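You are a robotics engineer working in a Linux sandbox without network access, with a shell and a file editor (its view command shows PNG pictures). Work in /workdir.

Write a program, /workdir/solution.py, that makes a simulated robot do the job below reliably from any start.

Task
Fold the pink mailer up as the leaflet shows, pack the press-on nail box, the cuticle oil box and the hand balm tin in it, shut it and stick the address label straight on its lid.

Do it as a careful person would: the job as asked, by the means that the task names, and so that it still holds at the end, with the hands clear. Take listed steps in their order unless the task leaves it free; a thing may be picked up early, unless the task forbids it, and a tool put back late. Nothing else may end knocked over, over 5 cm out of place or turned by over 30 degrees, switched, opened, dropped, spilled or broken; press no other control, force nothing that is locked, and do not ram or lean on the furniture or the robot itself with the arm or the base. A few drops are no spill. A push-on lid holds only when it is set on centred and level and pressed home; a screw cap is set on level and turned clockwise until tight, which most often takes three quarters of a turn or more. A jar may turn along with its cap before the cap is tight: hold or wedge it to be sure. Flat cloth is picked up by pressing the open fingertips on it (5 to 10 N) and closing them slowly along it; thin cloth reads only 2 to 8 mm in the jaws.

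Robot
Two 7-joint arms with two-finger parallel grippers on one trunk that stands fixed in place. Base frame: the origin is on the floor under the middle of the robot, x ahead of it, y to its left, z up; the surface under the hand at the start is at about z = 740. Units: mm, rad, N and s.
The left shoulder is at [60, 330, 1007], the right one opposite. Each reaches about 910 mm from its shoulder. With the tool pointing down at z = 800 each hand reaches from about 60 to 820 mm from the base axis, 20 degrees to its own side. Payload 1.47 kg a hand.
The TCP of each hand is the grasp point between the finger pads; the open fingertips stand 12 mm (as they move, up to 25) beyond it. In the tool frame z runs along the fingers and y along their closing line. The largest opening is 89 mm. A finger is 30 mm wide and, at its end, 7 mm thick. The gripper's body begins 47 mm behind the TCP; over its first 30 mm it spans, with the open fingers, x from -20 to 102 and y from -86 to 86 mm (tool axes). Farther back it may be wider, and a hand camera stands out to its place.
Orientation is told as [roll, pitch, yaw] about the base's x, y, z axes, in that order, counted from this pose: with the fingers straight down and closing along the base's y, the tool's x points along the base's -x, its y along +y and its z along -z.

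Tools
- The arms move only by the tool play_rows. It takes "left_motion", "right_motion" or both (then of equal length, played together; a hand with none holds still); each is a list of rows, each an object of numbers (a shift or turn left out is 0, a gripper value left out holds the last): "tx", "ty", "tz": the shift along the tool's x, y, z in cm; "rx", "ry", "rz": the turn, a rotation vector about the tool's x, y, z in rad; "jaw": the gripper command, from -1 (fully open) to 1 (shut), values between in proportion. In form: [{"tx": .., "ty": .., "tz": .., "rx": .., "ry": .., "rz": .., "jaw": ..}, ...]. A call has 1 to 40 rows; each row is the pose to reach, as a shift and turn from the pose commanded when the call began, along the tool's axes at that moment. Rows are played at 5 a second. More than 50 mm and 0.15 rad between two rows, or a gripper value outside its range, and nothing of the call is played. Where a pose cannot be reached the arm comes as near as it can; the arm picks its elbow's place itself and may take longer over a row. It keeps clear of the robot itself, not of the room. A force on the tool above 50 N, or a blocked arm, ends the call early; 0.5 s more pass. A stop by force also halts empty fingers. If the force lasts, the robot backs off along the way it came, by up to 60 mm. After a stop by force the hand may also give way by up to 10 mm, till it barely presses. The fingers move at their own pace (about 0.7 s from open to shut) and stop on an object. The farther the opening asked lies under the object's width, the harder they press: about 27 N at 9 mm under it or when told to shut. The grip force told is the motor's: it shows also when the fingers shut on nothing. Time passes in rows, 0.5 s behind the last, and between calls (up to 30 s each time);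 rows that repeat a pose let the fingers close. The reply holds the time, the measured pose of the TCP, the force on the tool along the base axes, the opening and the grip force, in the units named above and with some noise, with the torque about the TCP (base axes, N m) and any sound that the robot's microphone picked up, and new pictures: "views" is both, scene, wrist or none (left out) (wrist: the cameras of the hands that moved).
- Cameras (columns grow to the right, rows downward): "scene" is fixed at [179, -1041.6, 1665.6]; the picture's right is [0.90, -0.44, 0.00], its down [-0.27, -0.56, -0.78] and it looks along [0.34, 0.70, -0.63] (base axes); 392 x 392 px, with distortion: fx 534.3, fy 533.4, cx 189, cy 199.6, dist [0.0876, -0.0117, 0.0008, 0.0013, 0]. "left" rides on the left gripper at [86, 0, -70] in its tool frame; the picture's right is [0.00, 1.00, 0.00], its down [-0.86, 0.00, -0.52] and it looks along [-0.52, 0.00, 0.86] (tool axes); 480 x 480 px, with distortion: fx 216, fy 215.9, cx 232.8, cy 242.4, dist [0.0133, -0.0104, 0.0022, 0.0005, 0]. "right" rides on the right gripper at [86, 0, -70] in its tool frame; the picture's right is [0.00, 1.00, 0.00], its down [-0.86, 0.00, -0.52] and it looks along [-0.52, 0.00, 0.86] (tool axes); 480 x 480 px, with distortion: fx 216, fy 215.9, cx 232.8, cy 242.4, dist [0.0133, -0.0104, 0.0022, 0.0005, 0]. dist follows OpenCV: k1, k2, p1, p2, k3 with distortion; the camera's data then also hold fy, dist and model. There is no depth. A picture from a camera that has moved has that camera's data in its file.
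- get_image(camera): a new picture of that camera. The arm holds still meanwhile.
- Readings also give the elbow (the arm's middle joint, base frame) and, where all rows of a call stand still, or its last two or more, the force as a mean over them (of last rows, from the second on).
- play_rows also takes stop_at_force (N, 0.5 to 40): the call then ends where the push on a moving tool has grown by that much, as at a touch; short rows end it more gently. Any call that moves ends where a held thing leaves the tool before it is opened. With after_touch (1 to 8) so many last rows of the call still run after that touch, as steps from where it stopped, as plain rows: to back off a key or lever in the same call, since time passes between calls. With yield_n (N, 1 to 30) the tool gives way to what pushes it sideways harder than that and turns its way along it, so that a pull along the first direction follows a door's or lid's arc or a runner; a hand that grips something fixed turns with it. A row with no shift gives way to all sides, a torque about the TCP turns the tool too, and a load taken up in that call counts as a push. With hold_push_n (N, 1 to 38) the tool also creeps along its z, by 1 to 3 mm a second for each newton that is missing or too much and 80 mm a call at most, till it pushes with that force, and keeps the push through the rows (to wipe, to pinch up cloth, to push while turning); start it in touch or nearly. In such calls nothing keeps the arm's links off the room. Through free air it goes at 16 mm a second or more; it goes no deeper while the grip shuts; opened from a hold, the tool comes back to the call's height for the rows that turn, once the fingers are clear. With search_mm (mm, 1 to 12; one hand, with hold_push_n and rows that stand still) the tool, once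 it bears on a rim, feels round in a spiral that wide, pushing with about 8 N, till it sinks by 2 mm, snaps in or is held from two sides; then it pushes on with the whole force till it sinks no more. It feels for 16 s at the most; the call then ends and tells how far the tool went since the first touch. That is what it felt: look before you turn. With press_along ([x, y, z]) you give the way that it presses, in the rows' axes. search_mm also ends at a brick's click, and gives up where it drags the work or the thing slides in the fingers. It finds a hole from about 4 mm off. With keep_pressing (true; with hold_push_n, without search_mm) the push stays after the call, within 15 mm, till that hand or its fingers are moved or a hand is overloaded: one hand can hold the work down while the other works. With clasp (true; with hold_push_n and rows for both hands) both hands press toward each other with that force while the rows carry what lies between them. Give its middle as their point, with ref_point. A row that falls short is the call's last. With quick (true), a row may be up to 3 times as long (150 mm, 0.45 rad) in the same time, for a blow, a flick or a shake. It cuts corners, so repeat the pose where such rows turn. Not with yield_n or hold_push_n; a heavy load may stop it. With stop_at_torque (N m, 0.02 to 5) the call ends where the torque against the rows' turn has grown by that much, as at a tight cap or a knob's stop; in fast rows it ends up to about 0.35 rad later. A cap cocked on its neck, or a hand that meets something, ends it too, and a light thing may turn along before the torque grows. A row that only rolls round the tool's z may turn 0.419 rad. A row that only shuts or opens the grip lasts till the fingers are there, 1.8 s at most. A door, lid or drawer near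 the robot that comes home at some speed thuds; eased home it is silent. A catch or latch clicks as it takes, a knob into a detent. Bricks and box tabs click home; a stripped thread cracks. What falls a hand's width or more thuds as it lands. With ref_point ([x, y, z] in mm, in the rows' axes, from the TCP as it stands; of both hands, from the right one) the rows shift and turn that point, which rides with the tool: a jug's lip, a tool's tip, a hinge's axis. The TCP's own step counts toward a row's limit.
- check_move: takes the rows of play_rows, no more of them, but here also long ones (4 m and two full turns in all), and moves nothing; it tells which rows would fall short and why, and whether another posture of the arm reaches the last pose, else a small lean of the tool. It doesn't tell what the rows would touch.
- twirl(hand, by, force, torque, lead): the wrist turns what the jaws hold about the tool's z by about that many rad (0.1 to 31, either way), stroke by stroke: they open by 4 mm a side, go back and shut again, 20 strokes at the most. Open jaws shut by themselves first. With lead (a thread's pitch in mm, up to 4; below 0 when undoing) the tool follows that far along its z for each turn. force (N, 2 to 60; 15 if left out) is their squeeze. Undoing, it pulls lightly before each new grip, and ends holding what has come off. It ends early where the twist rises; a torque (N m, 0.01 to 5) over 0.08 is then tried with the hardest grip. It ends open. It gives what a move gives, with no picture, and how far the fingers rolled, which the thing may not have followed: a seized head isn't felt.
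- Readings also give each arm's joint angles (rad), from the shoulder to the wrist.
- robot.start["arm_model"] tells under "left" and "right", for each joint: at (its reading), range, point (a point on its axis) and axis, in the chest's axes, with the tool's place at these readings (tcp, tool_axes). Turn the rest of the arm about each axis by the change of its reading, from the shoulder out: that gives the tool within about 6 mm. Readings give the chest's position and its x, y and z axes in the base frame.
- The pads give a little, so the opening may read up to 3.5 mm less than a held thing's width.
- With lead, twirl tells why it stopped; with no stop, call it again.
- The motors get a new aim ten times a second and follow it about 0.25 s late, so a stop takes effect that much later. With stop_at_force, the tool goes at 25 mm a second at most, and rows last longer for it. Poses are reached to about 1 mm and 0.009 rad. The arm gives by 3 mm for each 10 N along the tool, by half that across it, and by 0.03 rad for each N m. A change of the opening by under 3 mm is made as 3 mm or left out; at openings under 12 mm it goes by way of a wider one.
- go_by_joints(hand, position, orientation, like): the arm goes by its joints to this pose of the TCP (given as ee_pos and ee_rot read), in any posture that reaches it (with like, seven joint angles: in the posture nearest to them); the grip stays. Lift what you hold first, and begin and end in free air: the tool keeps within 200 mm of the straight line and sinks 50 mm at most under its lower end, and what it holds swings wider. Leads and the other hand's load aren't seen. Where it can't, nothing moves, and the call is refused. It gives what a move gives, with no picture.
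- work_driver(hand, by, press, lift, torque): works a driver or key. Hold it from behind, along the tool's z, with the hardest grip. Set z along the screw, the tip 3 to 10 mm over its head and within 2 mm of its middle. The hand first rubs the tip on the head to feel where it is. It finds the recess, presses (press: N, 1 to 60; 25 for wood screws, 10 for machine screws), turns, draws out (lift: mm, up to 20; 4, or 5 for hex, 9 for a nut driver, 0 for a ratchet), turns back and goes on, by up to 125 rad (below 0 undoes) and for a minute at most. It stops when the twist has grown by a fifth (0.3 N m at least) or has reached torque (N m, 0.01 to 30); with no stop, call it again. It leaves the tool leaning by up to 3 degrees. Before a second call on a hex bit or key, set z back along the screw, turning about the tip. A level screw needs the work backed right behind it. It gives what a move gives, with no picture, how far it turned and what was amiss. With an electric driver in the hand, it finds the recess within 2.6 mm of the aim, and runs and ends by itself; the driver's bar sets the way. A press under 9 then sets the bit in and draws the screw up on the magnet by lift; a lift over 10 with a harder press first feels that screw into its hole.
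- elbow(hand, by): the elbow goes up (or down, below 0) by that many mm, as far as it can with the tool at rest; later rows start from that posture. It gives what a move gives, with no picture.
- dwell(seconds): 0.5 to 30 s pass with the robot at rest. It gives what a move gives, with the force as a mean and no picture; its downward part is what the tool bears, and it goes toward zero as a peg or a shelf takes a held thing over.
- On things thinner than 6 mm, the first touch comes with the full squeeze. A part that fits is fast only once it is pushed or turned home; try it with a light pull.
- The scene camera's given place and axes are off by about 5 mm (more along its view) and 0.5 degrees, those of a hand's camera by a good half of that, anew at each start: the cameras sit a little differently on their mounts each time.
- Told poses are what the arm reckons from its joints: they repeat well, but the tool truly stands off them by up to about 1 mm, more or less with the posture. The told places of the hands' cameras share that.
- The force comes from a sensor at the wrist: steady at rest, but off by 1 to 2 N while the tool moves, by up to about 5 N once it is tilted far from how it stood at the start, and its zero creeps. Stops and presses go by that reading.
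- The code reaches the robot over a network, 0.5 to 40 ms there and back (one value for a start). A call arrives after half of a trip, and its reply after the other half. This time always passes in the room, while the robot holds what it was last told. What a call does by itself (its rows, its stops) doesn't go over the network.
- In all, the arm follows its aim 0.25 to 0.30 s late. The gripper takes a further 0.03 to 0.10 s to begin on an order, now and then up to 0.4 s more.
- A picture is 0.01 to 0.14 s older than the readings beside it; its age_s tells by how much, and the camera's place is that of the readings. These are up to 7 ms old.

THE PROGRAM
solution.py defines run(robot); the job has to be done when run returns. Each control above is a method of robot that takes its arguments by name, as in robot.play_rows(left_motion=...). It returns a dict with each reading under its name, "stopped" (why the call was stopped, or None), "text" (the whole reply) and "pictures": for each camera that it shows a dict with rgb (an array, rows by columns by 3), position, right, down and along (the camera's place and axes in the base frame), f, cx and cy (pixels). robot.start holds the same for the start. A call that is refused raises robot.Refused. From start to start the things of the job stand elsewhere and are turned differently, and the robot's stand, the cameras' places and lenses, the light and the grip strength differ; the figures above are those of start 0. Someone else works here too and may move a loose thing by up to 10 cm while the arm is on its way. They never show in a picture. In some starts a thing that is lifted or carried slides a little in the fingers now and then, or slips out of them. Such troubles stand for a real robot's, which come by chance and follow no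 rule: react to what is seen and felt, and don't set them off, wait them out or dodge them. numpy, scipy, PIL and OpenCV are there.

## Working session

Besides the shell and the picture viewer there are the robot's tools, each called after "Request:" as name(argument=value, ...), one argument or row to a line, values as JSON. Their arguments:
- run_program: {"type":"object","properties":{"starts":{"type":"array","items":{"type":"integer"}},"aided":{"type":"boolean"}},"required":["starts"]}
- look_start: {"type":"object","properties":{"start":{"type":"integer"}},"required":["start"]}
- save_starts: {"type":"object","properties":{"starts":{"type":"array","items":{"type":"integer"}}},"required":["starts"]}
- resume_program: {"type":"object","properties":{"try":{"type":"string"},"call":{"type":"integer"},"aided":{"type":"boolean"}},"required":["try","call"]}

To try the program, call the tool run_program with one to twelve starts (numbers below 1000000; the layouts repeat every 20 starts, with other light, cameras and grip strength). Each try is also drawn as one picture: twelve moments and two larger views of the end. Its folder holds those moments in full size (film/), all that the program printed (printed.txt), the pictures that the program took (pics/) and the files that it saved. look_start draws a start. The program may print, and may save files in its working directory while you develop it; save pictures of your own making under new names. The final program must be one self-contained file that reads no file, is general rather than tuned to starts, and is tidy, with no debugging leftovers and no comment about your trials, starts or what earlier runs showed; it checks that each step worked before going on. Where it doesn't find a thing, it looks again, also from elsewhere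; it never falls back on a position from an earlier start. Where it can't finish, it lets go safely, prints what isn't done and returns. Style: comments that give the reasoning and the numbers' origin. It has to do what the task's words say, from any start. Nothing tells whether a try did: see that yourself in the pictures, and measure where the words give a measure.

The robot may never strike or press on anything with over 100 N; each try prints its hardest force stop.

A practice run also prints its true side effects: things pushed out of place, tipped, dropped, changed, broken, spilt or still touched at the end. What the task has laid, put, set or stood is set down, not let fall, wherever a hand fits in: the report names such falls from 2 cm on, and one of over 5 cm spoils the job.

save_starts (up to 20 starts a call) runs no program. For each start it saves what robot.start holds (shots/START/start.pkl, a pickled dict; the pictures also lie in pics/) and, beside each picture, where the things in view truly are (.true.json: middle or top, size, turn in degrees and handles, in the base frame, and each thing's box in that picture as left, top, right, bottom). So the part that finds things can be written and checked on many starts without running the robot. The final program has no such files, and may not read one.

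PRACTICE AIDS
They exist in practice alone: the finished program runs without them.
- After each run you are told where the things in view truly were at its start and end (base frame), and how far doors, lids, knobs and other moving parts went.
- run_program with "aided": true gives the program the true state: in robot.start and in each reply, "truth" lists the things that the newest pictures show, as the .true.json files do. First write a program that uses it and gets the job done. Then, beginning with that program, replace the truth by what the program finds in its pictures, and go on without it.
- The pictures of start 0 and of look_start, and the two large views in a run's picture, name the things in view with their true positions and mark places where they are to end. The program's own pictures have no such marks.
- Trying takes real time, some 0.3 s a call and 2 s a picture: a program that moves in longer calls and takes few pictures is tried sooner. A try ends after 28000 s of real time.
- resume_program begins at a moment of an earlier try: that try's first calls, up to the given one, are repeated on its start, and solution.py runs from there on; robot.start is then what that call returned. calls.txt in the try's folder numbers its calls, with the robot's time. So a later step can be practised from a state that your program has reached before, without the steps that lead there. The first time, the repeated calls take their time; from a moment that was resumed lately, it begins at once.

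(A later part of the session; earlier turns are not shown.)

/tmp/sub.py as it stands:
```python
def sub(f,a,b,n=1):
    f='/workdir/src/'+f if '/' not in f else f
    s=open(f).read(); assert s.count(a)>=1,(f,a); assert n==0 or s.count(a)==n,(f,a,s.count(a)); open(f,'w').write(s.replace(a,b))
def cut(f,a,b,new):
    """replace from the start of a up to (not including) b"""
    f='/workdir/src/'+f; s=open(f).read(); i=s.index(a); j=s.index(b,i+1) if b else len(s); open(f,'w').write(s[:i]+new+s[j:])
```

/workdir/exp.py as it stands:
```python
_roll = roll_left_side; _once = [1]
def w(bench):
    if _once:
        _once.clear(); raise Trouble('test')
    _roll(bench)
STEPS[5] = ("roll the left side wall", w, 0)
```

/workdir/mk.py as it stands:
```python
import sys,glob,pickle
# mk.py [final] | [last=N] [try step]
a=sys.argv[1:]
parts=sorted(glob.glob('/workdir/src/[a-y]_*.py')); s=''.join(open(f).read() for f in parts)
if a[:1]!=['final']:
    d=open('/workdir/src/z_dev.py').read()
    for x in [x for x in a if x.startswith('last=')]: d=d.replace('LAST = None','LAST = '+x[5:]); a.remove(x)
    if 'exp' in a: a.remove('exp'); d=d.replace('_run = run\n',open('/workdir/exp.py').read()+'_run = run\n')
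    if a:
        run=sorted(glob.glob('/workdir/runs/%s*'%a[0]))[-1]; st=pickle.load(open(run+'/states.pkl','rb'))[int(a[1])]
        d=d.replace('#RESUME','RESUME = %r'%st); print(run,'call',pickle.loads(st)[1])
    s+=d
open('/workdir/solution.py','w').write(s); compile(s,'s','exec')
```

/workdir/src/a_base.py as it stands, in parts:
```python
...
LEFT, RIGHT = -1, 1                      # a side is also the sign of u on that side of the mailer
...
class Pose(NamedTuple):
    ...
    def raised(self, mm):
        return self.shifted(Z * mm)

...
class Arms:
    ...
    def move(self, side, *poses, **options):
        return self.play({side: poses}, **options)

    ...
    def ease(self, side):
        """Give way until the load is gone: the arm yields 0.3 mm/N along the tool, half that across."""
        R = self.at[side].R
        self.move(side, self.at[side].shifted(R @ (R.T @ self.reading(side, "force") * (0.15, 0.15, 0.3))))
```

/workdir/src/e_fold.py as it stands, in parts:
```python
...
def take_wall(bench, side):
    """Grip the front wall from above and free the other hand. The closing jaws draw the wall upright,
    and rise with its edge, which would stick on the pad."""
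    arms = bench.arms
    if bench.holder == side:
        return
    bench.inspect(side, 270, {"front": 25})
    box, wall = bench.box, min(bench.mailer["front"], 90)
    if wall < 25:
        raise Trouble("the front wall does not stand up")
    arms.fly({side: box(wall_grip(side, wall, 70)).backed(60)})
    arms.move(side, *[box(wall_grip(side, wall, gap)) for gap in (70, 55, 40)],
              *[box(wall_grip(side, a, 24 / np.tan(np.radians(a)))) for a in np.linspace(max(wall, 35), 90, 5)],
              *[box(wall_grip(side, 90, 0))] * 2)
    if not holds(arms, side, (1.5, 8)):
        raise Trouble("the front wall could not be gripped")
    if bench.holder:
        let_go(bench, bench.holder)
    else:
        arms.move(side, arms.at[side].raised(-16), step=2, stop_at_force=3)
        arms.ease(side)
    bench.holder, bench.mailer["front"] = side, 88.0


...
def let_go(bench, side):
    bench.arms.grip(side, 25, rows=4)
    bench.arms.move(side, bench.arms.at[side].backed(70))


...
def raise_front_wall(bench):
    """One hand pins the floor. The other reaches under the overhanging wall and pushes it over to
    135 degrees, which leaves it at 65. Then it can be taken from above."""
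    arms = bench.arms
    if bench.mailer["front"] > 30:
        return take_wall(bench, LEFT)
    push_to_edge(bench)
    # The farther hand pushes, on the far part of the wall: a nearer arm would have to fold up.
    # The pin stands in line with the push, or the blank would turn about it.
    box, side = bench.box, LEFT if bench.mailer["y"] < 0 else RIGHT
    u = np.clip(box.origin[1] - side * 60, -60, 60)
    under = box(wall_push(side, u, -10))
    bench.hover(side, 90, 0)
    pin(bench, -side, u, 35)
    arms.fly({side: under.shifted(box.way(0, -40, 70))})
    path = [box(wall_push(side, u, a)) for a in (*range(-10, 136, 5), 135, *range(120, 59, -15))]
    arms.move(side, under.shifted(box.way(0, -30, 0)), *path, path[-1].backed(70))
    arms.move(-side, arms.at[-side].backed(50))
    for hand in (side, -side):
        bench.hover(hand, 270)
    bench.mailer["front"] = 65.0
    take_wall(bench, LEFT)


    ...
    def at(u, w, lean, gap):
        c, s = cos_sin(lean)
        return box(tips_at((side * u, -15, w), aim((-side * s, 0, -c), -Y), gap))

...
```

```bash
cd /workdir && python3 lc.py 070 | sed -E 's/ q\[[^]]*\]//g; s/ hand=.*//; s/ t=[0-9.]+ +/ /' | grep -v "inspect/\|hover" | cut -c1-170 | head -48
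```

```text
==== STEP 5 roll the left side wall call 98
TROUBLE test
#101 clear_hands:693/grip l4   |l[437 -51 799] F[0 1 0] w25.2/0 |r[478 -324 950] F[0 0 0] w88.8/0 T BW=53 FW=46 LBE=81 LFE=84 RBE=83 RFE=83 (520 -91 747 -90 6)
#102 clear_hands:694 l2   |l[436 -26 864] F[0 1 0] w24.8/0 T BW=55 FW=38 L=4 (517 -89 741 -91 0)
SEARCH pink mailer score 0.59 moved [21.  3.] ERR [1.3 2.7 1.3] ([517.0, -89.0, 741.0], 0)
FIT pink mailer agree 924 like 0.97 [0.97, 0.98] x=517.4 y=-87.8 yaw=-90.7 back=54.4 front=36.6 lid=4.9 outer-1=0.0 outer+1=-0.6 ERR [0.4 1.2 0.3]
==== STEP 5 roll the left side wall call 109
FIT pink mailer agree 1023 like 0.98 [0.98, 0.98] x=517.6 y=-87.8 yaw=-90.8 front=37.0 ERR [0.6 1.2 0.2]
#113 take_wall:826/fly l4   |l[427 -29 827] F[0 1 0] w69.5/0
#114 take_wall:827 l11   |l[459 -48 800] F[0 1 1] w2.9/14 T BW=56 FW=85 LFE=83 RBE=82 (518 -89 747 -91 5)
ROOM [ 495.9 -120.   740.6]
#115 slide:734 l4   |l[437 -81 801] F[-1 1 1] w2.9/14 T FW=84 (496 -122 747 -90 5)
FIT pink mailer agree 363 like 0.99 [0.99, 0.99] x=496.8 y=-121.7 yaw=-90.0 back=50.7 lid=2.6 front=87.8 ERR [0.8 0.3 0. ]
#121 square_walls:1009/fly r5   |r[571 -220 855] F[0 0 0] w29.6/0
#122 square_walls:1010 r7   |r[550 -217 805] F[0 0 2] w2.9/25 T RBE=90
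#123 square_walls:1013 r7   |r[513 -216 789] F[-1 1 3] w2.9/25 T BW=92 FW=85
#124 square_walls:1014 r5   |r[527 -217 798] F[-1 0 3] w2.9/26 T BW=77 FW=84
#125 square_walls:1015/grip r4   |r[528 -216 797] F[0 0 0] w26.0/0 T BW=67 RBE=83
#126 square_walls:1016 r6   |r[500 -217 794] F[-2 -1 4] w3.2/25 T BW=66 RBE=89 RFE=89
#127 square_walls:1018 r17 push=38  |l[438 -80 796] F[4 -1 -6] w3.2/13 |r[498 -213 769] F[-11 -2 33] w3.6/25 T BW=87 FW=90 RBE=91 RFE=91 ROW=2 (497 -118 746 -89 2)
#128 ease:284 r1   |l[436 -81 797] F[1 0 -6] w3.2/13 |r[496 -214 769] F[-1 2 9] w3.6/25 T BW=86 (495 -120 746 -89 3)
#129 let_go:853/grip l4   |l[436 -81 796] F[0 1 0] w24.8/0 T RBE=90 RFE=90 (495 -122 742 -89 0)
#130 let_go:854 l2   |l[436 -56 865] F[0 1 0] w24.8/0 T (495 -122 741 -89 0)
FIT pink mailer agree 444 like 0.98 [0.98, 0.98] x=496.5 y=-120.0 yaw=-89.7 back=87.5 lid=2.4 front=88.0 ERR [1.5 2.  0.3]
#136 roll_side:1047/fly l7   |l[480 159 848] F[0 1 0] w0.0/23 |r[496 -216 769] F[-1 -1 8] w3.2/25
#137 roll_side:1051 l5r5   |l[480 103 768] F[0 2 0] w0.0/22 T LIW=5 LOW=11 LWT=6 (495 -122 742 -89 0)
#138 roll_side:1053 l29   |l[481 74 835] F[0 1 0] w0.0/23 T LOW=47 LWT=49 (495 -123 741 -90 0)
#139 roll_side:1057 l25   |l[481 -34 782] F[0 -1 2] w30.4/0 T FW=89 LBE=90 LFE=90 LIW=60 LOW=89 LWT=98
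#140 roll_side:1061 l13   |l[481 -31 778] F[0 -1 0] w36.0/1 T LBE=89 LFE=89 LIW=81 LOW=88 LWT=79 (495 -122 742 -90 0)
#141 roll_side:1061 l13   |l[481 -26 778] F[0 0 0] w36.0/0 T LBE=90 LFE=90 LIW=102 LOW=90 LWT=78 (495 -121 742 -90 0)
#142 roll_side:1062 l6   |l[480 -26 835] F[0 0 0] w0.0/21 T LIW=101 (495 -121 741 -90 0)
#143 roll_side:1063/press l6 push=15 keepFalse !! heard: click, click |l[480 -27 826] F[-4 5 15] w0.0/22 T LIW=94 LWT=85
#144 roll_side:1064 l3   |l[482 -24 847] F[0 1 0] w36.0/0
#145 roll_side:1072 l2   |l[481 -26 794] F[0 1 0] w36.0/0
#146 roll_side:1073/grip l5   |l[481 -26 794] F[0 0 0] w9.6/28 T LIW=95 LWT=86 (495 -121 742 -90 0)
#147 roll_side:1076/grip r4   |r[495 -216 769] F[0 0 2] w30.0/0 T RBE=83 RFE=83
#148 roll_side:1077 r2   |r[495 -217 850] F[0 0 0] w30.0/0 T (496 -121 742 -90 0)
==== STEP 6 roll the right side wall call 148
```

```bash
cd /workdir && cat > /tmp/e1.py <<'EOF'
exec(open('/tmp/sub.py').read())
f='e_fold.py'
sub(f,'''        let_go(bench, bench.holder)
    bench.holder, bench''','''        let_go(bench, bench.holder)
    else:
        arms.move(side, arms.at[side].raised(-16), step=2, stop_at_force=3)
        arms.ease(side)
    bench.holder, bench''')
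sub(f,'''    take_wall(bench, LEFT)
    arms.ease(LEFT)
''','''    take_wall(bench, LEFT)
''')
EOF
python3 /tmp/e1.py; python3 mk.py
```

```text
(no output)
```

Request:
run_program(
  starts=[40,41,44,45,46,47,49,56],
  aided=true,
)

```text
start 40: the program ran to its end; ended at 451 s after 235 calls; force stops 0; side effects: none; picture: runs/071_start40/film.png
truly, at the start (base frame, mm): pink mailer middle [543.0, -113.0, 741.0], turned -74.0 degrees; press-on nail box middle [511.0, 213.0, 748.0], turned -100.0 degrees; pink mailer inside top [546.0, -112.0, 743.0], turned -74.0 degrees; cuticle oil box middle [623.0, 210.0, 750.0], turned 48.0 degrees; hand balm tin middle [696.0, 126.0, 749.0], turned -86.0 degrees; address label middle [532.0, -436.0, 815.0], turned -99.0 degrees; pink mailer right wall top middle [588.0, -267.0, 741.0], turned to 0.0 degrees (shut 90.0, open 0.0); pink mailer right inner wall middle [597.0, -298.0, 741.0], turned to 0.0 degrees (shut 90.0, open 0.0); pink mailer right outer wall middle [579.0, -236.0, 741.0], turned to -0.0 degrees (shut 90.0, open 0.0); pink mailer right front ear middle [493.0, -254.0, 741.0], turned to -0.0 degrees (shut 90.0, open 0.0); pink mailer right back ear middle [660.0, -205.0, 741.0], turned to 0.0 degrees (shut 90.0, open 0.0); pink mailer left inner wall middle [488.0, 72.0, 741.0], turned to 0.0 degrees (shut 90.0, open 0.0); label feeder middle [583.0, -443.0, 777.0], turned -99.0 degrees; pink mailer left wall top middle [497.0, 41.0, 741.0], turned to 0.0 degrees (shut 90.0, open 0.0); pink mailer front wall middle [458.0, -138.0, 741.0], turned to 0.0 degrees (shut 90.0, open 0.0); pink mailer left outer wall middle [507.0, 10.0, 741.0], turned to -0.0 degrees (shut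 90.0, open 0.0)
truly, at the end (base frame, mm): pink mailer middle [450.0, -78.0, 742.0], turned -90.0 degrees; press-on nail box middle [511.0, 213.0, 748.0], turned -100.0 degrees; pink mailer inside top [454.0, -78.0, 743.0], turned -90.0 degrees; cuticle oil box middle [623.0, 210.0, 750.0], turned 48.0 degrees; hand balm tin middle [696.0, 126.0, 749.0], turned -86.0 degrees; address label middle [532.0, -436.0, 815.0], turned -99.0 degrees; pink mailer left wall top middle [451.0, 59.0, 790.0], turned to 30.9 degrees (shut 90.0, open 0.0); pink mailer left inner wall middle [451.0, 33.0, 806.0], turned to 72.9 degrees (shut 90.0, open 0.0); pink mailer right lid wing middle [547.0, -188.0, 853.0], turned to 0.4 degrees (shut 90.0, open 0.0); pink mailer left lid wing middle [548.0, 30.0, 852.0], turned to 0.1 degrees (shut 90.0, open 0.0); pink mailer right inner wall middle [449.0, -271.0, 742.0], turned to 0.0 degrees (shut 90.0, open 0.0); label feeder middle [583.0, -443.0, 777.0], turned -99.0 degrees; pink mailer right wall top middle [449.0, -239.0, 742.0], turned to 0.2 degrees (shut 90.0, open 0.0); pink mailer left outer wall middle [451.0, 39.0, 764.0], turned to 49.9 degrees (shut 90.0, open 0.0); pink mailer left front ear middle [387.0, 19.0, 780.0], turned to 84.8 degrees (shut 90.0, open 0.0); pink mailer right front ear middle [385.0, -176.0, 779.0], turned to 83.4 degrees (shut 90.0, open 0.0)
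truly, parts that move: pink mailer right wall top turns from 90 (shut) to 0 (open) degrees: 0 at the start, 0 to 0.2 on the way, 0.2 at the end; pink mailer right inner wall turns from 90 (shut) to 0 (open) degrees: 0 at the start, 0 to 0 on the way, 0 at the end; pink mailer right outer wall turns from 90 (shut) to 0 (open) degrees: -0 at the start, -0.2 to 0.7 on the way, -0 at the end; pink mailer right front ear turns from 90 (shut) to 0 (open) degrees: -0 at the start, -0 to 92.2 on the way, 83.4 at the end; pink mailer right back ear turns from 90 (shut) to 0 (open) degrees: 0 at the start, 0 to 92.3 on the way, 81.8 at the end; pink mailer left inner wall turns from 90 (shut) to 0 (open) degrees: 0 at the start, 0 to 116.1 on the way, 72.9 at the end; pink mailer left wall top turns from 90 (shut) to 0 (open) degrees: 0 at the start, 0 to 47.9 on the way, 30.9 at the end; pink mailer front wall turns from 90 (shut) to 0 (open) degrees: 0 at the start, -23.5 to 91.8 on the way, 39.4 at the end
TROUBLE in 5 call 142
Could not roll the left side wall: the left wall did not lock.
TROUBLE in 5 call 163
Could not roll the left side wall: the front wall could not be gripped.
TROUBLE in 5 call 223
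Could not roll the left side wall: the left wall did not lock.
Not done: roll the left side wall, roll the right side wall, set the tray in place, pack the goods, fold the lid's flaps, shut the lid, lay the label on, press the label down.
END

start 41: the program ran to its end; ended at 540 s after 277 calls; force stops 0; side effects: none; picture: runs/071_start41/film.png
truly, at the start (base frame, mm): pink mailer middle [591.0, -167.0, 741.0], turned -109.0 degrees; press-on nail box middle [573.0, 176.0, 748.0], turned 54.0 degrees; pink mailer inside top [595.0, -168.0, 743.0], turned -109.0 degrees; cuticle oil box middle [668.0, 158.0, 750.0], turned -67.0 degrees; hand balm tin middle [765.0, 102.0, 749.0], turned -95.0 degrees; address label middle [614.0, -435.0, 815.0], turned -96.0 degrees; pink mailer right front ear middle [469.0, -252.0, 741.0], turned to -0.0 degrees (shut 90.0, open 0.0); pink mailer front wall middle [508.0, -137.0, 741.0], turned to 0.0 degrees (shut 90.0, open 0.0); pink mailer right outer wall middle [549.0, -287.0, 741.0], turned to -0.0 degrees (shut 90.0, open 0.0); pink mailer right wall top middle [538.0, -318.0, 741.0], turned to 0.0 degrees (shut 90.0, open 0.0); pink mailer right inner wall middle [527.0, -349.0, 741.0], turned to 0.0 degrees (shut 90.0, open 0.0); pink mailer left front ear middle [549.0, -23.0, 741.0], turned to -0.0 degrees (shut 90.0, open 0.0); pink mailer right back ear middle [634.0, -310.0, 741.0], turned to 0.0 degrees (shut 90.0, open 0.0); pink mailer back wall middle [675.0, -196.0, 741.0], turned to -0.0 degrees (shut 90.0, open 0.0); pink mailer left outer wall middle [634.0, -46.0, 741.0], turned to -0.0 degrees (shut 90.0, open 0.0); pink mailer left wall top middle [645.0, -15.0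, 741.0], turned to 0.0 degrees (shut 90.0, open 0.0)
truly, at the end (base frame, mm): pink mailer middle [513.0, -162.0, 741.0], turned -89.0 degrees; address label middle [516.0, -183.0, 800.0], turned -89.0 degrees; pink mailer right wall top middle [514.0, -257.0, 801.0], turned to 88.6 degrees (shut 90.0, open 0.0); pink mailer left wall top middle [512.0, -66.0, 801.0], turned to 87.6 degrees (shut 90.0, open 0.0); label feeder middle [664.0, -440.0, 777.0], turned -96.0 degrees; pink mailer right outer wall middle [514.0, -260.0, 771.0], turned to 89.5 degrees (shut 90.0, open 0.0); pink mailer left outer wall middle [512.0, -63.0, 771.0], turned to 89.5 degrees (shut 90.0, open 0.0); pink mailer right inner wall middle [514.0, -253.0, 772.0], turned to 90.7 degrees (shut 90.0, open 0.0); pink mailer left lid wing middle [513.0, -75.0, 776.0], turned to 91.3 degrees (shut 90.0, open 0.0); pink mailer right lid wing middle [515.0, -244.0, 777.0], turned to 103.2 degrees (shut 90.0, open 0.0); pink mailer left inner wall middle [512.0, -70.0, 772.0], turned to 91.7 degrees (shut 90.0, open 0.0); pink mailer lid middle [514.0, -162.0, 798.0], turned to 91.5 degrees (shut 90.0, open 0.0); pink mailer front wall middle [454.0, -162.0, 771.0], turned to 89.4 degrees (shut 90.0, open 0.0); pink mailer tuck flap middle [457.0, -162.0, 770.0], turned to 88.1 degrees (shut 90.0, open 0.0); pink mailer back wall middle [572.0, -161.0, 771.0], turned to 90.8 degrees (shut 90.0, open 0.0)
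truly, parts that move: pink mailer right front ear turns from 90 (shut) to 0 (open) degrees: -0 at the start, -0 to 91.2 on the way, 89.5 at the end; pink mailer front wall turns from 90 (shut) to 0 (open) degrees: 0 at the start, -25.5 to 91.2 on the way, 89.4 at the end; pink mailer right outer wall turns from 90 (shut) to 0 (open) degrees: -0 at the start, -0 to 90.4 on the way, 89.5 at the end; pink mailer right wall top turns from 90 (shut) to 0 (open) degrees: 0 at the start, 0 to 99.4 on the way, 88.6 at the end; pink mailer right inner wall turns from 90 (shut) to 0 (open) degrees: 0 at the start, 0 to 100.8 on the way, 90.7 at the end; pink mailer left front ear turns from 90 (shut) to 0 (open) degrees: -0 at the start, -0 to 90.1 on the way, 89.5 at the end; pink mailer right back ear turns from 90 (shut) to 0 (open) degrees: 0 at the start, -0.2 to 90.9 on the way, 89.5 at the end; pink mailer back wall turns from 90 (shut) to 0 (open) degrees: -0 at the start, -0 to 137.8 on the way, 90.8 at the end
END

start 44: the program ran to its end; ended at 525 s after 280 calls; force stops 0; side effects: none; picture: runs/071_start44/film.png
truly, at the start (base frame, mm): pink mailer middle [552.0, -115.0, 741.0], turned -78.0 degrees; press-on nail box middle [544.0, 143.0, 748.0], turned 173.0 degrees; pink mailer inside top [555.0, -114.0, 743.0], turned -78.0 degrees; cuticle oil box middle [630.0, 234.0, 750.0], turned -120.0 degrees; hand balm tin middle [706.0, 119.0, 749.0], turned -99.0 degrees; address label middle [558.0, -429.0, 815.0], turned -95.0 degrees; pink mailer right front ear middle [491.0, -251.0, 741.0], turned to -0.0 degrees (shut 90.0, open 0.0); pink mailer right outer wall middle [578.0, -240.0, 741.0], turned to -0.0 degrees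 (shut 90.0, open 0.0); pink mailer right wall top middle [585.0, -272.0, 741.0], turned to 0.0 degrees (shut 90.0, open 0.0); pink mailer right inner wall middle [591.0, -304.0, 741.0], turned to 0.0 degrees (shut 90.0, open 0.0); pink mailer front wall middle [465.0, -133.0, 741.0], turned to 0.0 degrees (shut 90.0, open 0.0); label feeder middle [609.0, -434.0, 777.0], turned -95.0 degrees; pink mailer right back ear middle [662.0, -215.0, 741.0], turned to 0.0 degrees (shut 90.0, open 0.0); pink mailer left front ear middle [441.0, -14.0, 741.0], turned to -0.0 degrees (shut 90.0, open 0.0); pink mailer left inner wall middle [512.0, 74.0, 741.0], turned to 0.0 degrees (shut 90.0, open 0.0); pink mailer left wall top middle [518.0, 43.0, 741.0], turned to 0.0 degrees (shut 90.0, open 0.0)
truly, at the end (base frame, mm): pink mailer middle [464.0, -174.0, 741.0], turned -91.0 degrees; address label middle [464.0, -195.0, 800.0], turned -92.0 degrees; pink mailer right wall top middle [463.0, -269.0, 801.0], turned to 89.7 degrees (shut 90.0, open 0.0); pink mailer left wall top middle [465.0, -79.0, 801.0], turned to 84.8 degrees (shut 90.0, open 0.0); label feeder middle [609.0, -434.0, 777.0], turned -95.0 degrees; pink mailer right outer wall middle [463.0, -272.0, 771.0], turned to 89.5 degrees (shut 90.0, open 0.0); pink mailer left outer wall middle [465.0, -75.0, 771.0], turned to 89.5 degrees (shut 90.0, open 0.0); pink mailer right inner wall middle [463.0, -265.0, 772.0], turned to 89.6 degrees (shut 90.0, open 0.0); pink mailer left inner wall middle [465.0, -83.0, 772.0], turned to 94.5 degrees (shut 90.0, open 0.0); pink mailer left lid wing middle [466.0, -87.0, 776.0], turned to 91.1 degrees (shut 90.0, open 0.0); pink mailer right lid wing middle [464.0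, -256.0, 777.0], turned to 103.2 degrees (shut 90.0, open 0.0); pink mailer lid middle [465.0, -174.0, 798.0], turned to 91.5 degrees (shut 90.0, open 0.0); pink mailer front wall middle [405.0, -173.0, 771.0], turned to 89.4 degrees (shut 90.0, open 0.0); pink mailer tuck flap middle [408.0, -173.0, 770.0], turned to 88.1 degrees (shut 90.0, open 0.0); pink mailer back wall middle [523.0, -175.0, 771.0], turned to 90.8 degrees (shut 90.0, open 0.0)
truly, parts that move: pink mailer right front ear turns from 90 (shut) to 0 (open) degrees: -0 at the start, -0 to 90.3 on the way, 89.5 at the end; pink mailer right outer wall turns from 90 (shut) to 0 (open) degrees: -0 at the start, -0 to 90.4 on the way, 89.5 at the end; pink mailer right wall top turns from 90 (shut) to 0 (open) degrees: 0 at the start, 0 to 99.4 on the way, 89.7 at the end; pink mailer right inner wall turns from 90 (shut) to 0 (open) degrees: 0 at the start, 0 to 100.8 on the way, 89.6 at the end; pink mailer front wall turns from 90 (shut) to 0 (open) degrees: 0 at the start, -21.3 to 90.5 on the way, 89.4 at the end; pink mailer right back ear turns from 90 (shut) to 0 (open) degrees: 0 at the start, -0.3 to 90.3 on the way, 89.5 at the end; pink mailer left front ear turns from 90 (shut) to 0 (open) degrees: -0 at the start, -0 to 90.1 on the way, 89.5 at the end; pink mailer left inner wall turns from 90 (shut) to 0 (open) degrees: 0 at the start, 0 to 101.7 on the way, 94.5 at the end
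END

start 45: the program ran to its end; ended at 551 s after 291 calls; force stops 0; side effects: none; picture: runs/071_start45/film.png
truly, at the start (base frame, mm): pink mailer middle [541.0, 91.0, 741.0], turned -83.0 degrees; press-on nail box middle [512.0, 423.0, 748.0], turned 52.0 degrees; pink mailer inside top [545.0, 91.0, 743.0], turned -83.0 degrees; cuticle oil box middle [616.0, 423.0, 750.0], turned 5.0 degrees; hand balm tin middle [719.0, 356.0, 749.0], turned -84.0 degrees; address label middle [590.0, -250.0, 815.0], turned -82.0 degrees; pink mailer right outer wall middle [555.0, -36.0, 741.0], turned to -0.0 degrees (shut 90.0, open 0.0); pink mailer right wall top middle [559.0, -69.0, 741.0], turned to 0.0 degrees (shut 90.0, open 0.0); pink mailer left inner wall middle [519.0, 283.0, 741.0], turned to 0.0 degrees (shut 90.0, open 0.0); pink mailer right front ear middle [468.0, -39.0, 741.0], turned to -0.0 degrees (shut 90.0, open 0.0); pink mailer right inner wall middle [563.0, -101.0, 741.0], turned to 0.0 degrees (shut 90.0, open 0.0); pink mailer left wall top middle [523.0, 251.0, 741.0], turned to 0.0 degrees (shut 90.0, open 0.0); pink mailer left front ear middle [440.0, 201.0, 741.0], turned to -0.0 degrees (shut 90.0, open 0.0); pink mailer right back ear middle [641.0, -20.0, 741.0], turned to 0.0 degrees (shut 90.0, open 0.0); pink mailer left outer wall middle [526.0, 218.0, 741.0], turned to -0.0 degrees (shut 90.0, open 0.0); pink mailer front wall middle [453.0, 81.0, 741.0], turned to 0.0 degrees (shut 90.0, open 0.0)
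truly, at the end (base frame, mm): pink mailer middle [454.0, -57.0, 741.0], turned -91.0 degrees; address label middle [455.0, -79.0, 800.0], turned -91.0 degrees; pink mailer right wall top middle [453.0, -153.0, 801.0], turned to 85.9 degrees (shut 90.0, open 0.0); pink mailer left wall top middle [455.0, 38.0, 801.0], turned to 85.2 degrees (shut 90.0, open 0.0); pink mailer right outer wall middle [453.0, -156.0, 771.0], turned to 89.5 degrees (shut 90.0, open 0.0); pink mailer left outer wall middle [456.0, 41.0, 771.0], turned to 89.5 degrees (shut 90.0, open 0.0); pink mailer right inner wall middle [453.0, -149.0, 772.0], turned to 93.4 degrees (shut 90.0, open 0.0); pink mailer left inner wall middle [455.0, 34.0, 772.0], turned to 94.0 degrees (shut 90.0, open 0.0); pink mailer left lid wing middle [456.0, 29.0, 776.0], turned to 91.6 degrees (shut 90.0, open 0.0); label feeder middle [641.0, -242.0, 777.0], turned -82.0 degrees; pink mailer lid middle [455.0, -57.0, 798.0], turned to 91.5 degrees (shut 90.0, open 0.0); pink mailer front wall middle [395.0, -57.0, 771.0], turned to 89.4 degrees (shut 90.0, open 0.0); pink mailer tuck flap middle [398.0, -57.0, 770.0], turned to 88.1 degrees (shut 90.0, open 0.0); pink mailer back wall middle [513.0, -58.0, 771.0], turned to 90.8 degrees (shut 90.0, open 0.0)
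truly, parts that move: pink mailer right outer wall turns from 90 (shut) to 0 (open) degrees: -0 at the start, -0 to 90.5 on the way, 89.5 at the end; pink mailer right wall top turns from 90 (shut) to 0 (open) degrees: 0 at the start, 0 to 99.2 on the way, 85.9 at the end; pink mailer left inner wall turns from 90 (shut) to 0 (open) degrees: 0 at the start, 0 to 101.4 on the way, 94 at the end; pink mailer right front ear turns from 90 (shut) to 0 (open) degrees: -0 at the start, -0 to 91.5 on the way, 89.5 at the end; pink mailer right inner wall turns from 90 (shut) to 0 (open) degrees: 0 at the start, 0 to 101 on the way, 93.4 at the end; pink mailer left wall top turns from 90 (shut) to 0 (open) degrees: 0 at the start, 0 to 98.1 on the way, 85.2 at the end; pink mailer left front ear turns from 90 (shut) to 0 (open) degrees: -0 at the start, -0 to 90.1 on the way, 89.5 at the end; pink mailer right back ear turns from 90 (shut) to 0 (open) degrees: 0 at the start, 0 to 91.5 on the way, 89.5 at the end
END

start 46: the program ran to its end; ended at 623 s after 334 calls; force stops 0; side effects: none; picture: runs/071_start46/film.png
truly, at the start (base frame, mm): pink mailer middle [550.0, -32.0, 741.0], turned -98.0 degrees; press-on nail box middle [516.0, 259.0, 748.0], turned -20.0 degrees; pink mailer inside top [554.0, -33.0, 743.0], turned -98.0 degrees; cuticle oil box middle [600.0, 323.0, 750.0], turned -97.0 degrees; hand balm tin middle [698.0, 213.0, 749.0], turned -101.0 degrees; address label middle [538.0, -340.0, 815.0], turned -96.0 degrees; pink mailer right front ear middle [447.0, -141.0, 741.0], turned to -0.0 degrees (shut 90.0, open 0.0); pink mailer right wall top middle [528.0, -192.0, 741.0], turned to 0.0 degrees (shut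 90.0, open 0.0); pink mailer right inner wall middle [524.0, -224.0, 741.0], turned to 0.0 degrees (shut 90.0, open 0.0); pink mailer right outer wall middle [533.0, -159.0, 741.0], turned to -0.0 degrees (shut 90.0, open 0.0); pink mailer front wall middle [462.0, -21.0, 741.0], turned to 0.0 degrees (shut 90.0, open 0.0); pink mailer left front ear middle [479.0, 99.0, 741.0], turned to -0.0 degrees (shut 90.0, open 0.0); label feeder middle [589.0, -345.0, 777.0], turned -96.0 degrees; pink mailer right back ear middle [620.0, -164.0, 741.0], turned to 0.0 degrees (shut 90.0, open 0.0); pink mailer left inner wall middle [575.0, 159.0, 741.0], turned to 0.0 degrees (shut 90.0, open 0.0); pink mailer left wall top middle [571.0, 127.0, 741.0], turned to 0.0 degrees (shut 90.0, open 0.0)
truly, at the end (base frame, mm): pink mailer middle [464.0, -63.0, 741.0], turned -91.0 degrees; address label middle [464.0, -85.0, 800.0], turned -93.0 degrees; label feeder middle [589.0, -345.0, 777.0], turned -96.0 degrees; pink mailer right wall top middle [463.0, -158.0, 801.0], turned to 88.7 degrees (shut 90.0, open 0.0); pink mailer left wall top middle [465.0, 32.0, 801.0], turned to 87.3 degrees (shut 90.0, open 0.0); pink mailer right outer wall middle [463.0, -162.0, 771.0], turned to 89.5 degrees (shut 90.0, open 0.0); pink mailer left outer wall middle [465.0, 35.0, 771.0], turned to 89.5 degrees (shut 90.0, open 0.0); pink mailer right inner wall middle [463.0, -154.0, 772.0], turned to 90.6 degrees (shut 90.0, open 0.0); pink mailer left lid wing middle [465.0, 23.0, 777.0], turned to 91.2 degrees (shut 90.0, open 0.0); pink mailer right lid wing middle [463.0, -145.0, 777.0], turned to 103.2 degrees (shut 90.0, open 0.0); pink mailer left inner wall middle [465.0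, 28.0, 772.0], turned to 92.0 degrees (shut 90.0, open 0.0); pink mailer lid middle [465.0, -63.0, 799.0], turned to 90.8 degrees (shut 90.0, open 0.0); pink mailer tuck flap middle [408.0, -62.0, 771.0], turned to 88.8 degrees (shut 90.0, open 0.0); pink mailer front wall middle [405.0, -62.0, 771.0], turned to 89.4 degrees (shut 90.0, open 0.0); pink mailer back wall middle [523.0, -64.0, 771.0], turned to 91.0 degrees (shut 90.0, open 0.0)
truly, parts that move: pink mailer right front ear turns from 90 (shut) to 0 (open) degrees: -0 at the start, -0 to 91.7 on the way, 89.5 at the end; pink mailer right wall top turns from 90 (shut) to 0 (open) degrees: 0 at the start, 0 to 99.1 on the way, 88.7 at the end; pink mailer right inner wall turns from 90 (shut) to 0 (open) degrees: 0 at the start, 0 to 100.4 on the way, 90.6 at the end; pink mailer right outer wall turns from 90 (shut) to 0 (open) degrees: -0 at the start, -0 to 90.4 on the way, 89.5 at the end; pink mailer front wall turns from 90 (shut) to 0 (open) degrees: 0 at the start, -22.8 to 90.7 on the way, 89.4 at the end; pink mailer left front ear turns from 90 (shut) to 0 (open) degrees: -0 at the start, -0 to 90.1 on the way, 89.5 at the end; pink mailer right back ear turns from 90 (shut) to 0 (open) degrees: 0 at the start, 0 to 91.5 on the way, 89.5 at the end; pink mailer left inner wall turns from 90 (shut) to 0 (open) degrees: 0 at the start, 0 to 101 on the way, 92 at the end
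TROUBLE in 9 call 226
Could not fold the lid's flaps: the lid's wing could not be squeezed flat.
TROUBLE in 9 call 252
Could not fold the lid's flaps: the lid's wing could not be squeezed flat.
END

start 47: the program ran to its end; ended at 646 s after 358 calls; force stops 1, the hardest at 50 N; side effects: none; picture: runs/071_start47/film.png
truly, at the start (base frame, mm): pink mailer middle [506.0, 24.0, 741.0], turned -70.0 degrees; press-on nail box middle [443.0, 340.0, 748.0], turned -18.0 degrees; pink mailer inside top [510.0, 26.0, 743.0], turned -70.0 degrees; cuticle oil box middle [549.0, 312.0, 750.0], turned 112.0 degrees; hand balm tin middle [639.0, 301.0, 749.0], turned -82.0 degrees; address label middle [531.0, -294.0, 815.0], turned -85.0 degrees; pink mailer right front ear middle [466.0, -120.0, 741.0], turned to -0.0 degrees (shut 90.0, open 0.0); pink mailer front wall middle [423.0, -6.0, 741.0], turned to 0.0 degrees (shut 90.0, open 0.0); pink mailer right outer wall middle [551.0, -96.0, 741.0], turned to -0.0 degrees (shut 90.0, open 0.0); pink mailer right wall top middle [562.0, -127.0, 741.0], turned to 0.0 degrees (shut 90.0, open 0.0); pink mailer right inner wall middle [573.0, -157.0, 741.0], turned to 0.0 degrees (shut 90.0, open 0.0); label feeder middle [582.0, -290.0, 777.0], turned -85.0 degrees; pink mailer right back ear middle [630.0, -59.0, 741.0], turned to 0.0 degrees (shut 90.0, open 0.0); pink mailer back wall middle [589.0, 55.0, 741.0], turned to -0.0 degrees (shut 90.0, open 0.0); pink mailer left front ear middle [382.0, 107.0, 741.0], turned to -0.0 degrees (shut 90.0, open 0.0); pink mailer left outer wall middle [461.0, 144.0, 741.0], turned to -0.0 degrees (shut 90.0, open 0.0)
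truly, at the end (base frame, mm): pink mailer middle [468.0, -24.0, 741.0], turned -88.0 degrees; address label middle [469.0, -43.0, 800.0], turned -87.0 degrees; label feeder middle [582.0, -290.0, 777.0], turned -85.0 degrees; pink mailer right wall top middle [472.0, -119.0, 801.0], turned to 89.0 degrees (shut 90.0, open 0.0); pink mailer left wall top middle [464.0, 71.0, 801.0], turned to 88.7 degrees (shut 90.0, open 0.0); pink mailer right outer wall middle [472.0, -122.0, 771.0], turned to 89.5 degrees (shut 90.0, open 0.0); pink mailer left outer wall middle [464.0, 75.0, 771.0], turned to 89.5 degrees (shut 90.0, open 0.0); pink mailer right inner wall middle [472.0, -115.0, 772.0], turned to 90.3 degrees (shut 90.0, open 0.0); pink mailer right lid wing middle [472.0, -106.0, 777.0], turned to 103.2 degrees (shut 90.0, open 0.0); pink mailer left lid wing middle [465.0, 62.0, 776.0], turned to 91.8 degrees (shut 90.0, open 0.0); pink mailer left inner wall middle [464.0, 67.0, 772.0], turned to 90.6 degrees (shut 90.0, open 0.0); pink mailer lid middle [468.0, -24.0, 798.0], turned to 91.5 degrees (shut 90.0, open 0.0); pink mailer front wall middle [408.0, -26.0, 771.0], turned to 89.4 degrees (shut 90.0, open 0.0); pink mailer tuck flap middle [412.0, -26.0, 770.0], turned to 88.1 degrees (shut 90.0, open 0.0); pink mailer back wall middle [526.0, -21.0, 771.0], turned to 90.8 degrees (shut 90.0, open 0.0)
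truly, parts that move: pink mailer right front ear turns from 90 (shut) to 0 (open) degrees: -0 at the start, -0 to 94.6 on the way, 89.5 at the end; pink mailer front wall turns from 90 (shut) to 0 (open) degrees: 0 at the start, -24.1 to 91.7 on the way, 89.4 at the end; pink mailer right outer wall turns from 90 (shut) to 0 (open) degrees: -0 at the start, -0 to 90.4 on the way, 89.5 at the end; pink mailer right wall top turns from 90 (shut) to 0 (open) degrees: 0 at the start, 0 to 99.4 on the way, 89 at the end; pink mailer right inner wall turns from 90 (shut) to 0 (open) degrees: 0 at the start, 0 to 100.1 on the way, 90.3 at the end; pink mailer right back ear turns from 90 (shut) to 0 (open) degrees: 0 at the start, 0 to 94.3 on the way, 89.5 at the end; pink mailer back wall turns from 90 (shut) to 0 (open) degrees: -0 at the start, -0 to 138 on the way, 90.8 at the end; pink mailer left front ear turns from 90 (shut) to 0 (open) degrees: -0 at the start, -0 to 90.1 on the way, 89.5 at the end
TROUBLE in 5 call 119
Could not roll the left side wall: a move was stopped: stopped in row 15 (left hand): the force on the tool passed its limit at 50 N (the readings are from after the stop); the commanded pose is now the measured one.
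TROUBLE in 5 call 142
Could not roll the left side wall: the mailer does not look as it should.
END

start 49: the program ran to its end; ended at 608 s after 367 calls; force stops 0; side effects: none; picture: runs/071_start49/film.png
truly, at the start (base frame, mm): pink mailer middle [556.0, -98.0, 741.0], turned -97.0 degrees; press-on nail box middle [508.0, 201.0, 748.0], turned 47.0 degrees; pink mailer inside top [560.0, -98.0, 743.0], turned -97.0 degrees; cuticle oil box middle [608.0, 197.0, 750.0], turned -104.0 degrees; hand balm tin middle [686.0, 189.0, 749.0], turned -95.0 degrees; address label middle [527.0, -396.0, 815.0], turned -91.0 degrees; pink mailer left inner wall middle [581.0, 94.0, 741.0], turned to 0.0 degrees (shut 90.0, open 0.0); pink mailer left wall top middle [577.0, 62.0, 741.0], turned to 0.0 degrees (shut 90.0, open 0.0); pink mailer left outer wall middle [573.0, 29.0, 741.0], turned to -0.0 degrees (shut 90.0, open 0.0); pink mailer left back ear middle [659.0, 11.0, 741.0], turned to 0.0 degrees (shut 90.0, open 0.0); pink mailer right front ear middle [454.0, -206.0, 741.0], turned to -0.0 degrees (shut 90.0, open 0.0); pink mailer left front ear middle [486.0, 34.0, 741.0], turned to -0.0 degrees (shut 90.0, open 0.0); pink mailer front wall middle [469.0, -86.0, 741.0], turned to 0.0 degrees (shut 90.0, open 0.0); pink mailer right outer wall middle [540.0, -224.0, 741.0], turned to -0.0 degrees (shut 90.0, open 0.0); pink mailer right wall top middle [536.0, -257.0, 741.0], turned to 0.0 degrees (shut 90.0, open 0.0); pink mailer right inner wall middle [531.0, -289.0, 741.0], turned to 0.0 degrees (shut 90.0, open 0.0)
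truly, at the end (base frame, mm): address label middle [527.0, -396.0, 815.0], turned -91.0 degrees; label feeder middle [578.0, -397.0, 777.0], turned -91.0 degrees; pink mailer right wall top middle [467.0, -222.0, 801.0], turned to 88.9 degrees (shut 90.0, open 0.0); pink mailer left wall top middle [457.0, -32.0, 801.0], turned to 87.6 degrees (shut 90.0, open 0.0); pink mailer right outer wall middle [467.0, -225.0, 771.0], turned to 89.5 degrees (shut 90.0, open 0.0); pink mailer left outer wall middle [457.0, -28.0, 771.0], turned to 89.5 degrees (shut 90.0, open 0.0); pink mailer left lid wing middle [457.0, -40.0, 780.0], turned to 91.6 degrees (shut 90.0, open 0.0); pink mailer right lid wing middle [466.0, -209.0, 780.0], turned to 103.2 degrees (shut 90.0, open 0.0); pink mailer lid middle [463.0, -127.0, 802.0], turned to 88.0 degrees (shut 90.0, open 0.0); pink mailer tuck flap middle [406.0, -130.0, 777.0], turned to 91.6 degrees (shut 90.0, open 0.0); pink mailer front wall middle [403.0, -130.0, 771.0], turned to 89.3 degrees (shut 90.0, open 0.0); pink mailer back wall middle [521.0, -124.0, 771.0], turned to 90.9 degrees (shut 90.0, open 0.0)
truly, parts that move: pink mailer left inner wall turns from 90 (shut) to 0 (open) degrees: 0 at the start, 0 to 100.7 on the way, 91.7 at the end; pink mailer left wall top turns from 90 (shut) to 0 (open) degrees: 0 at the start, 0 to 98.3 on the way, 87.6 at the end; pink mailer left outer wall turns from 90 (shut) to 0 (open) degrees: -0 at the start, -2.3 to 90.5 on the way, 89.5 at the end; pink mailer left back ear turns from 90 (shut) to 0 (open) degrees: 0 at the start, -0.3 to 90.1 on the way, 89.5 at the end; pink mailer right front ear turns from 90 (shut) to 0 (open) degrees: -0 at the start, -0 to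 90.8 on the way, 89.5 at the end; pink mailer left front ear turns from 90 (shut) to 0 (open) degrees: -0 at the start, -0 to 90.1 on the way, 89.5 at the end; pink mailer front wall turns from 90 (shut) to 0 (open) degrees: 0 at the start, -20.5 to 91.5 on the way, 89.3 at the end; pink mailer right outer wall turns from 90 (shut) to 0 (open) degrees: -0 at the start, -0 to 90.4 on the way, 89.5 at the end
TROUBLE in 9 call 226
Could not fold the lid's flaps: the lid's wing could not be squeezed flat.
TROUBLE in 9 call 252
Could not fold the lid's flaps: the lid's wing could not be squeezed flat.
TROUBLE in 11 call 316
Could not lay the label on: the label was not found.
TROUBLE in 11 call 338
Could not lay the label on: the label was not found.
TROUBLE in 11 call 359
Could not lay the label on: the label was not found.
Not done: lay the label on, press the label down.
END

start 56: the program ran to its end; ended at 563 s after 331 calls; force stops 0; side effects: none; picture: runs/071_start56/film.png
truly, at the start (base frame, mm): pink mailer middle [496.0, 41.0, 741.0], turned -95.0 degrees; press-on nail box middle [462.0, 344.0, 748.0], turned 173.0 degrees; pink mailer inside top [499.0, 41.0, 743.0], turned -95.0 degrees; cuticle oil box middle [575.0, 414.0, 750.0], turned -143.0 degrees; hand balm tin middle [626.0, 316.0, 749.0], turned -91.0 degrees; address label middle [517.0, -253.0, 815.0], turned -77.0 degrees; pink mailer right outer wall middle [483.0, -86.0, 741.0], turned to -0.0 degrees (shut 90.0, open 0.0); pink mailer right wall top middle [480.0, -119.0, 741.0], turned to 0.0 degrees (shut 90.0, open 0.0); pink mailer left inner wall middle [514.0, 233.0, 741.0], turned to 0.0 degrees (shut 90.0, open 0.0); pink mailer right inner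 wall middle [477.0, -151.0, 741.0], turned to 0.0 degrees (shut 90.0, open 0.0); pink mailer right front ear middle [397.0, -71.0, 741.0], turned to -0.0 degrees (shut 90.0, open 0.0); pink mailer left wall top middle [511.0, 201.0, 741.0], turned to 0.0 degrees (shut 90.0, open 0.0); pink mailer left front ear middle [420.0, 170.0, 741.0], turned to -0.0 degrees (shut 90.0, open 0.0); label feeder middle [567.0, -242.0, 777.0], turned -77.0 degrees; pink mailer left outer wall middle [508.0, 168.0, 741.0], turned to -0.0 degrees (shut 90.0, open 0.0); pink mailer right back ear middle [571.0, -88.0, 741.0], turned to 0.0 degrees (shut 90.0, open 0.0)
truly, at the end (base frame, mm): pink mailer middle [434.0, 19.0, 741.0], turned -88.0 degrees; address label middle [517.0, -253.0, 815.0], turned -77.0 degrees; label feeder middle [567.0, -242.0, 777.0], turned -77.0 degrees; pink mailer right wall top middle [437.0, -76.0, 801.0], turned to 87.4 degrees (shut 90.0, open 0.0); pink mailer left wall top middle [431.0, 115.0, 800.0], turned to 92.7 degrees (shut 90.0, open 0.0); pink mailer right lid wing middle [435.0, -67.0, 782.0], turned to 91.9 degrees (shut 90.0, open 0.0); pink mailer right outer wall middle [437.0, -79.0, 771.0], turned to 89.5 degrees (shut 90.0, open 0.0); pink mailer left outer wall middle [431.0, 118.0, 771.0], turned to 89.5 degrees (shut 90.0, open 0.0); pink mailer left lid wing middle [430.0, 101.0, 783.0], turned to 103.2 degrees (shut 90.0, open 0.0); pink mailer right inner wall middle [437.0, -72.0, 772.0], turned to 91.9 degrees (shut 90.0, open 0.0); pink mailer left inner wall middle [431.0, 111.0, 771.0], turned to 86.6 degrees (shut 90.0, open 0.0); pink mailer lid middle [435.0, 19.0, 804.0], turned to 86.3 degrees (shut 90.0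, open 0.0); pink mailer tuck flap middle [378.0, 18.0, 781.0], turned to 92.9 degrees (shut 90.0, open 0.0); pink mailer front wall middle [375.0, 18.0, 771.0], turned to 89.6 degrees (shut 90.0, open 0.0); pink mailer back wall middle [493.0, 21.0, 771.0], turned to 90.1 degrees (shut 90.0, open 0.0)
truly, parts that move: pink mailer right outer wall turns from 90 (shut) to 0 (open) degrees: -0 at the start, -0 to 90.5 on the way, 89.5 at the end; pink mailer right wall top turns from 90 (shut) to 0 (open) degrees: 0 at the start, 0 to 99.4 on the way, 87.4 at the end; pink mailer left inner wall turns from 90 (shut) to 0 (open) degrees: 0 at the start, 0 to 100 on the way, 86.6 at the end; pink mailer right inner wall turns from 90 (shut) to 0 (open) degrees: 0 at the start, 0 to 100.7 on the way, 91.9 at the end; pink mailer right front ear turns from 90 (shut) to 0 (open) degrees: -0 at the start, -0 to 91.1 on the way, 89.5 at the end; pink mailer left wall top turns from 90 (shut) to 0 (open) degrees: 0 at the start, 0 to 99.4 on the way, 92.7 at the end; pink mailer left front ear turns from 90 (shut) to 0 (open) degrees: -0 at the start, -0 to 90.1 on the way, 89.5 at the end; pink mailer left outer wall turns from 90 (shut) to 0 (open) degrees: -0 at the start, -2.2 to 90.4 on the way, 89.5 at the end
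TROUBLE in 9 call 226
Could not fold the lid's flaps: the lid's wing could not be squeezed flat.
TROUBLE in 10 call 277
Could not shut the lid: the lid did not stay shut.
TROUBLE in 10 call 300
Could not shut the lid: the lid did not stay shut.
TROUBLE in 10 call 323
Could not shut the lid: the lid did not stay shut.
Not done: fold the lid's flaps, shut the lid, lay the label on, press the label down.
END
```

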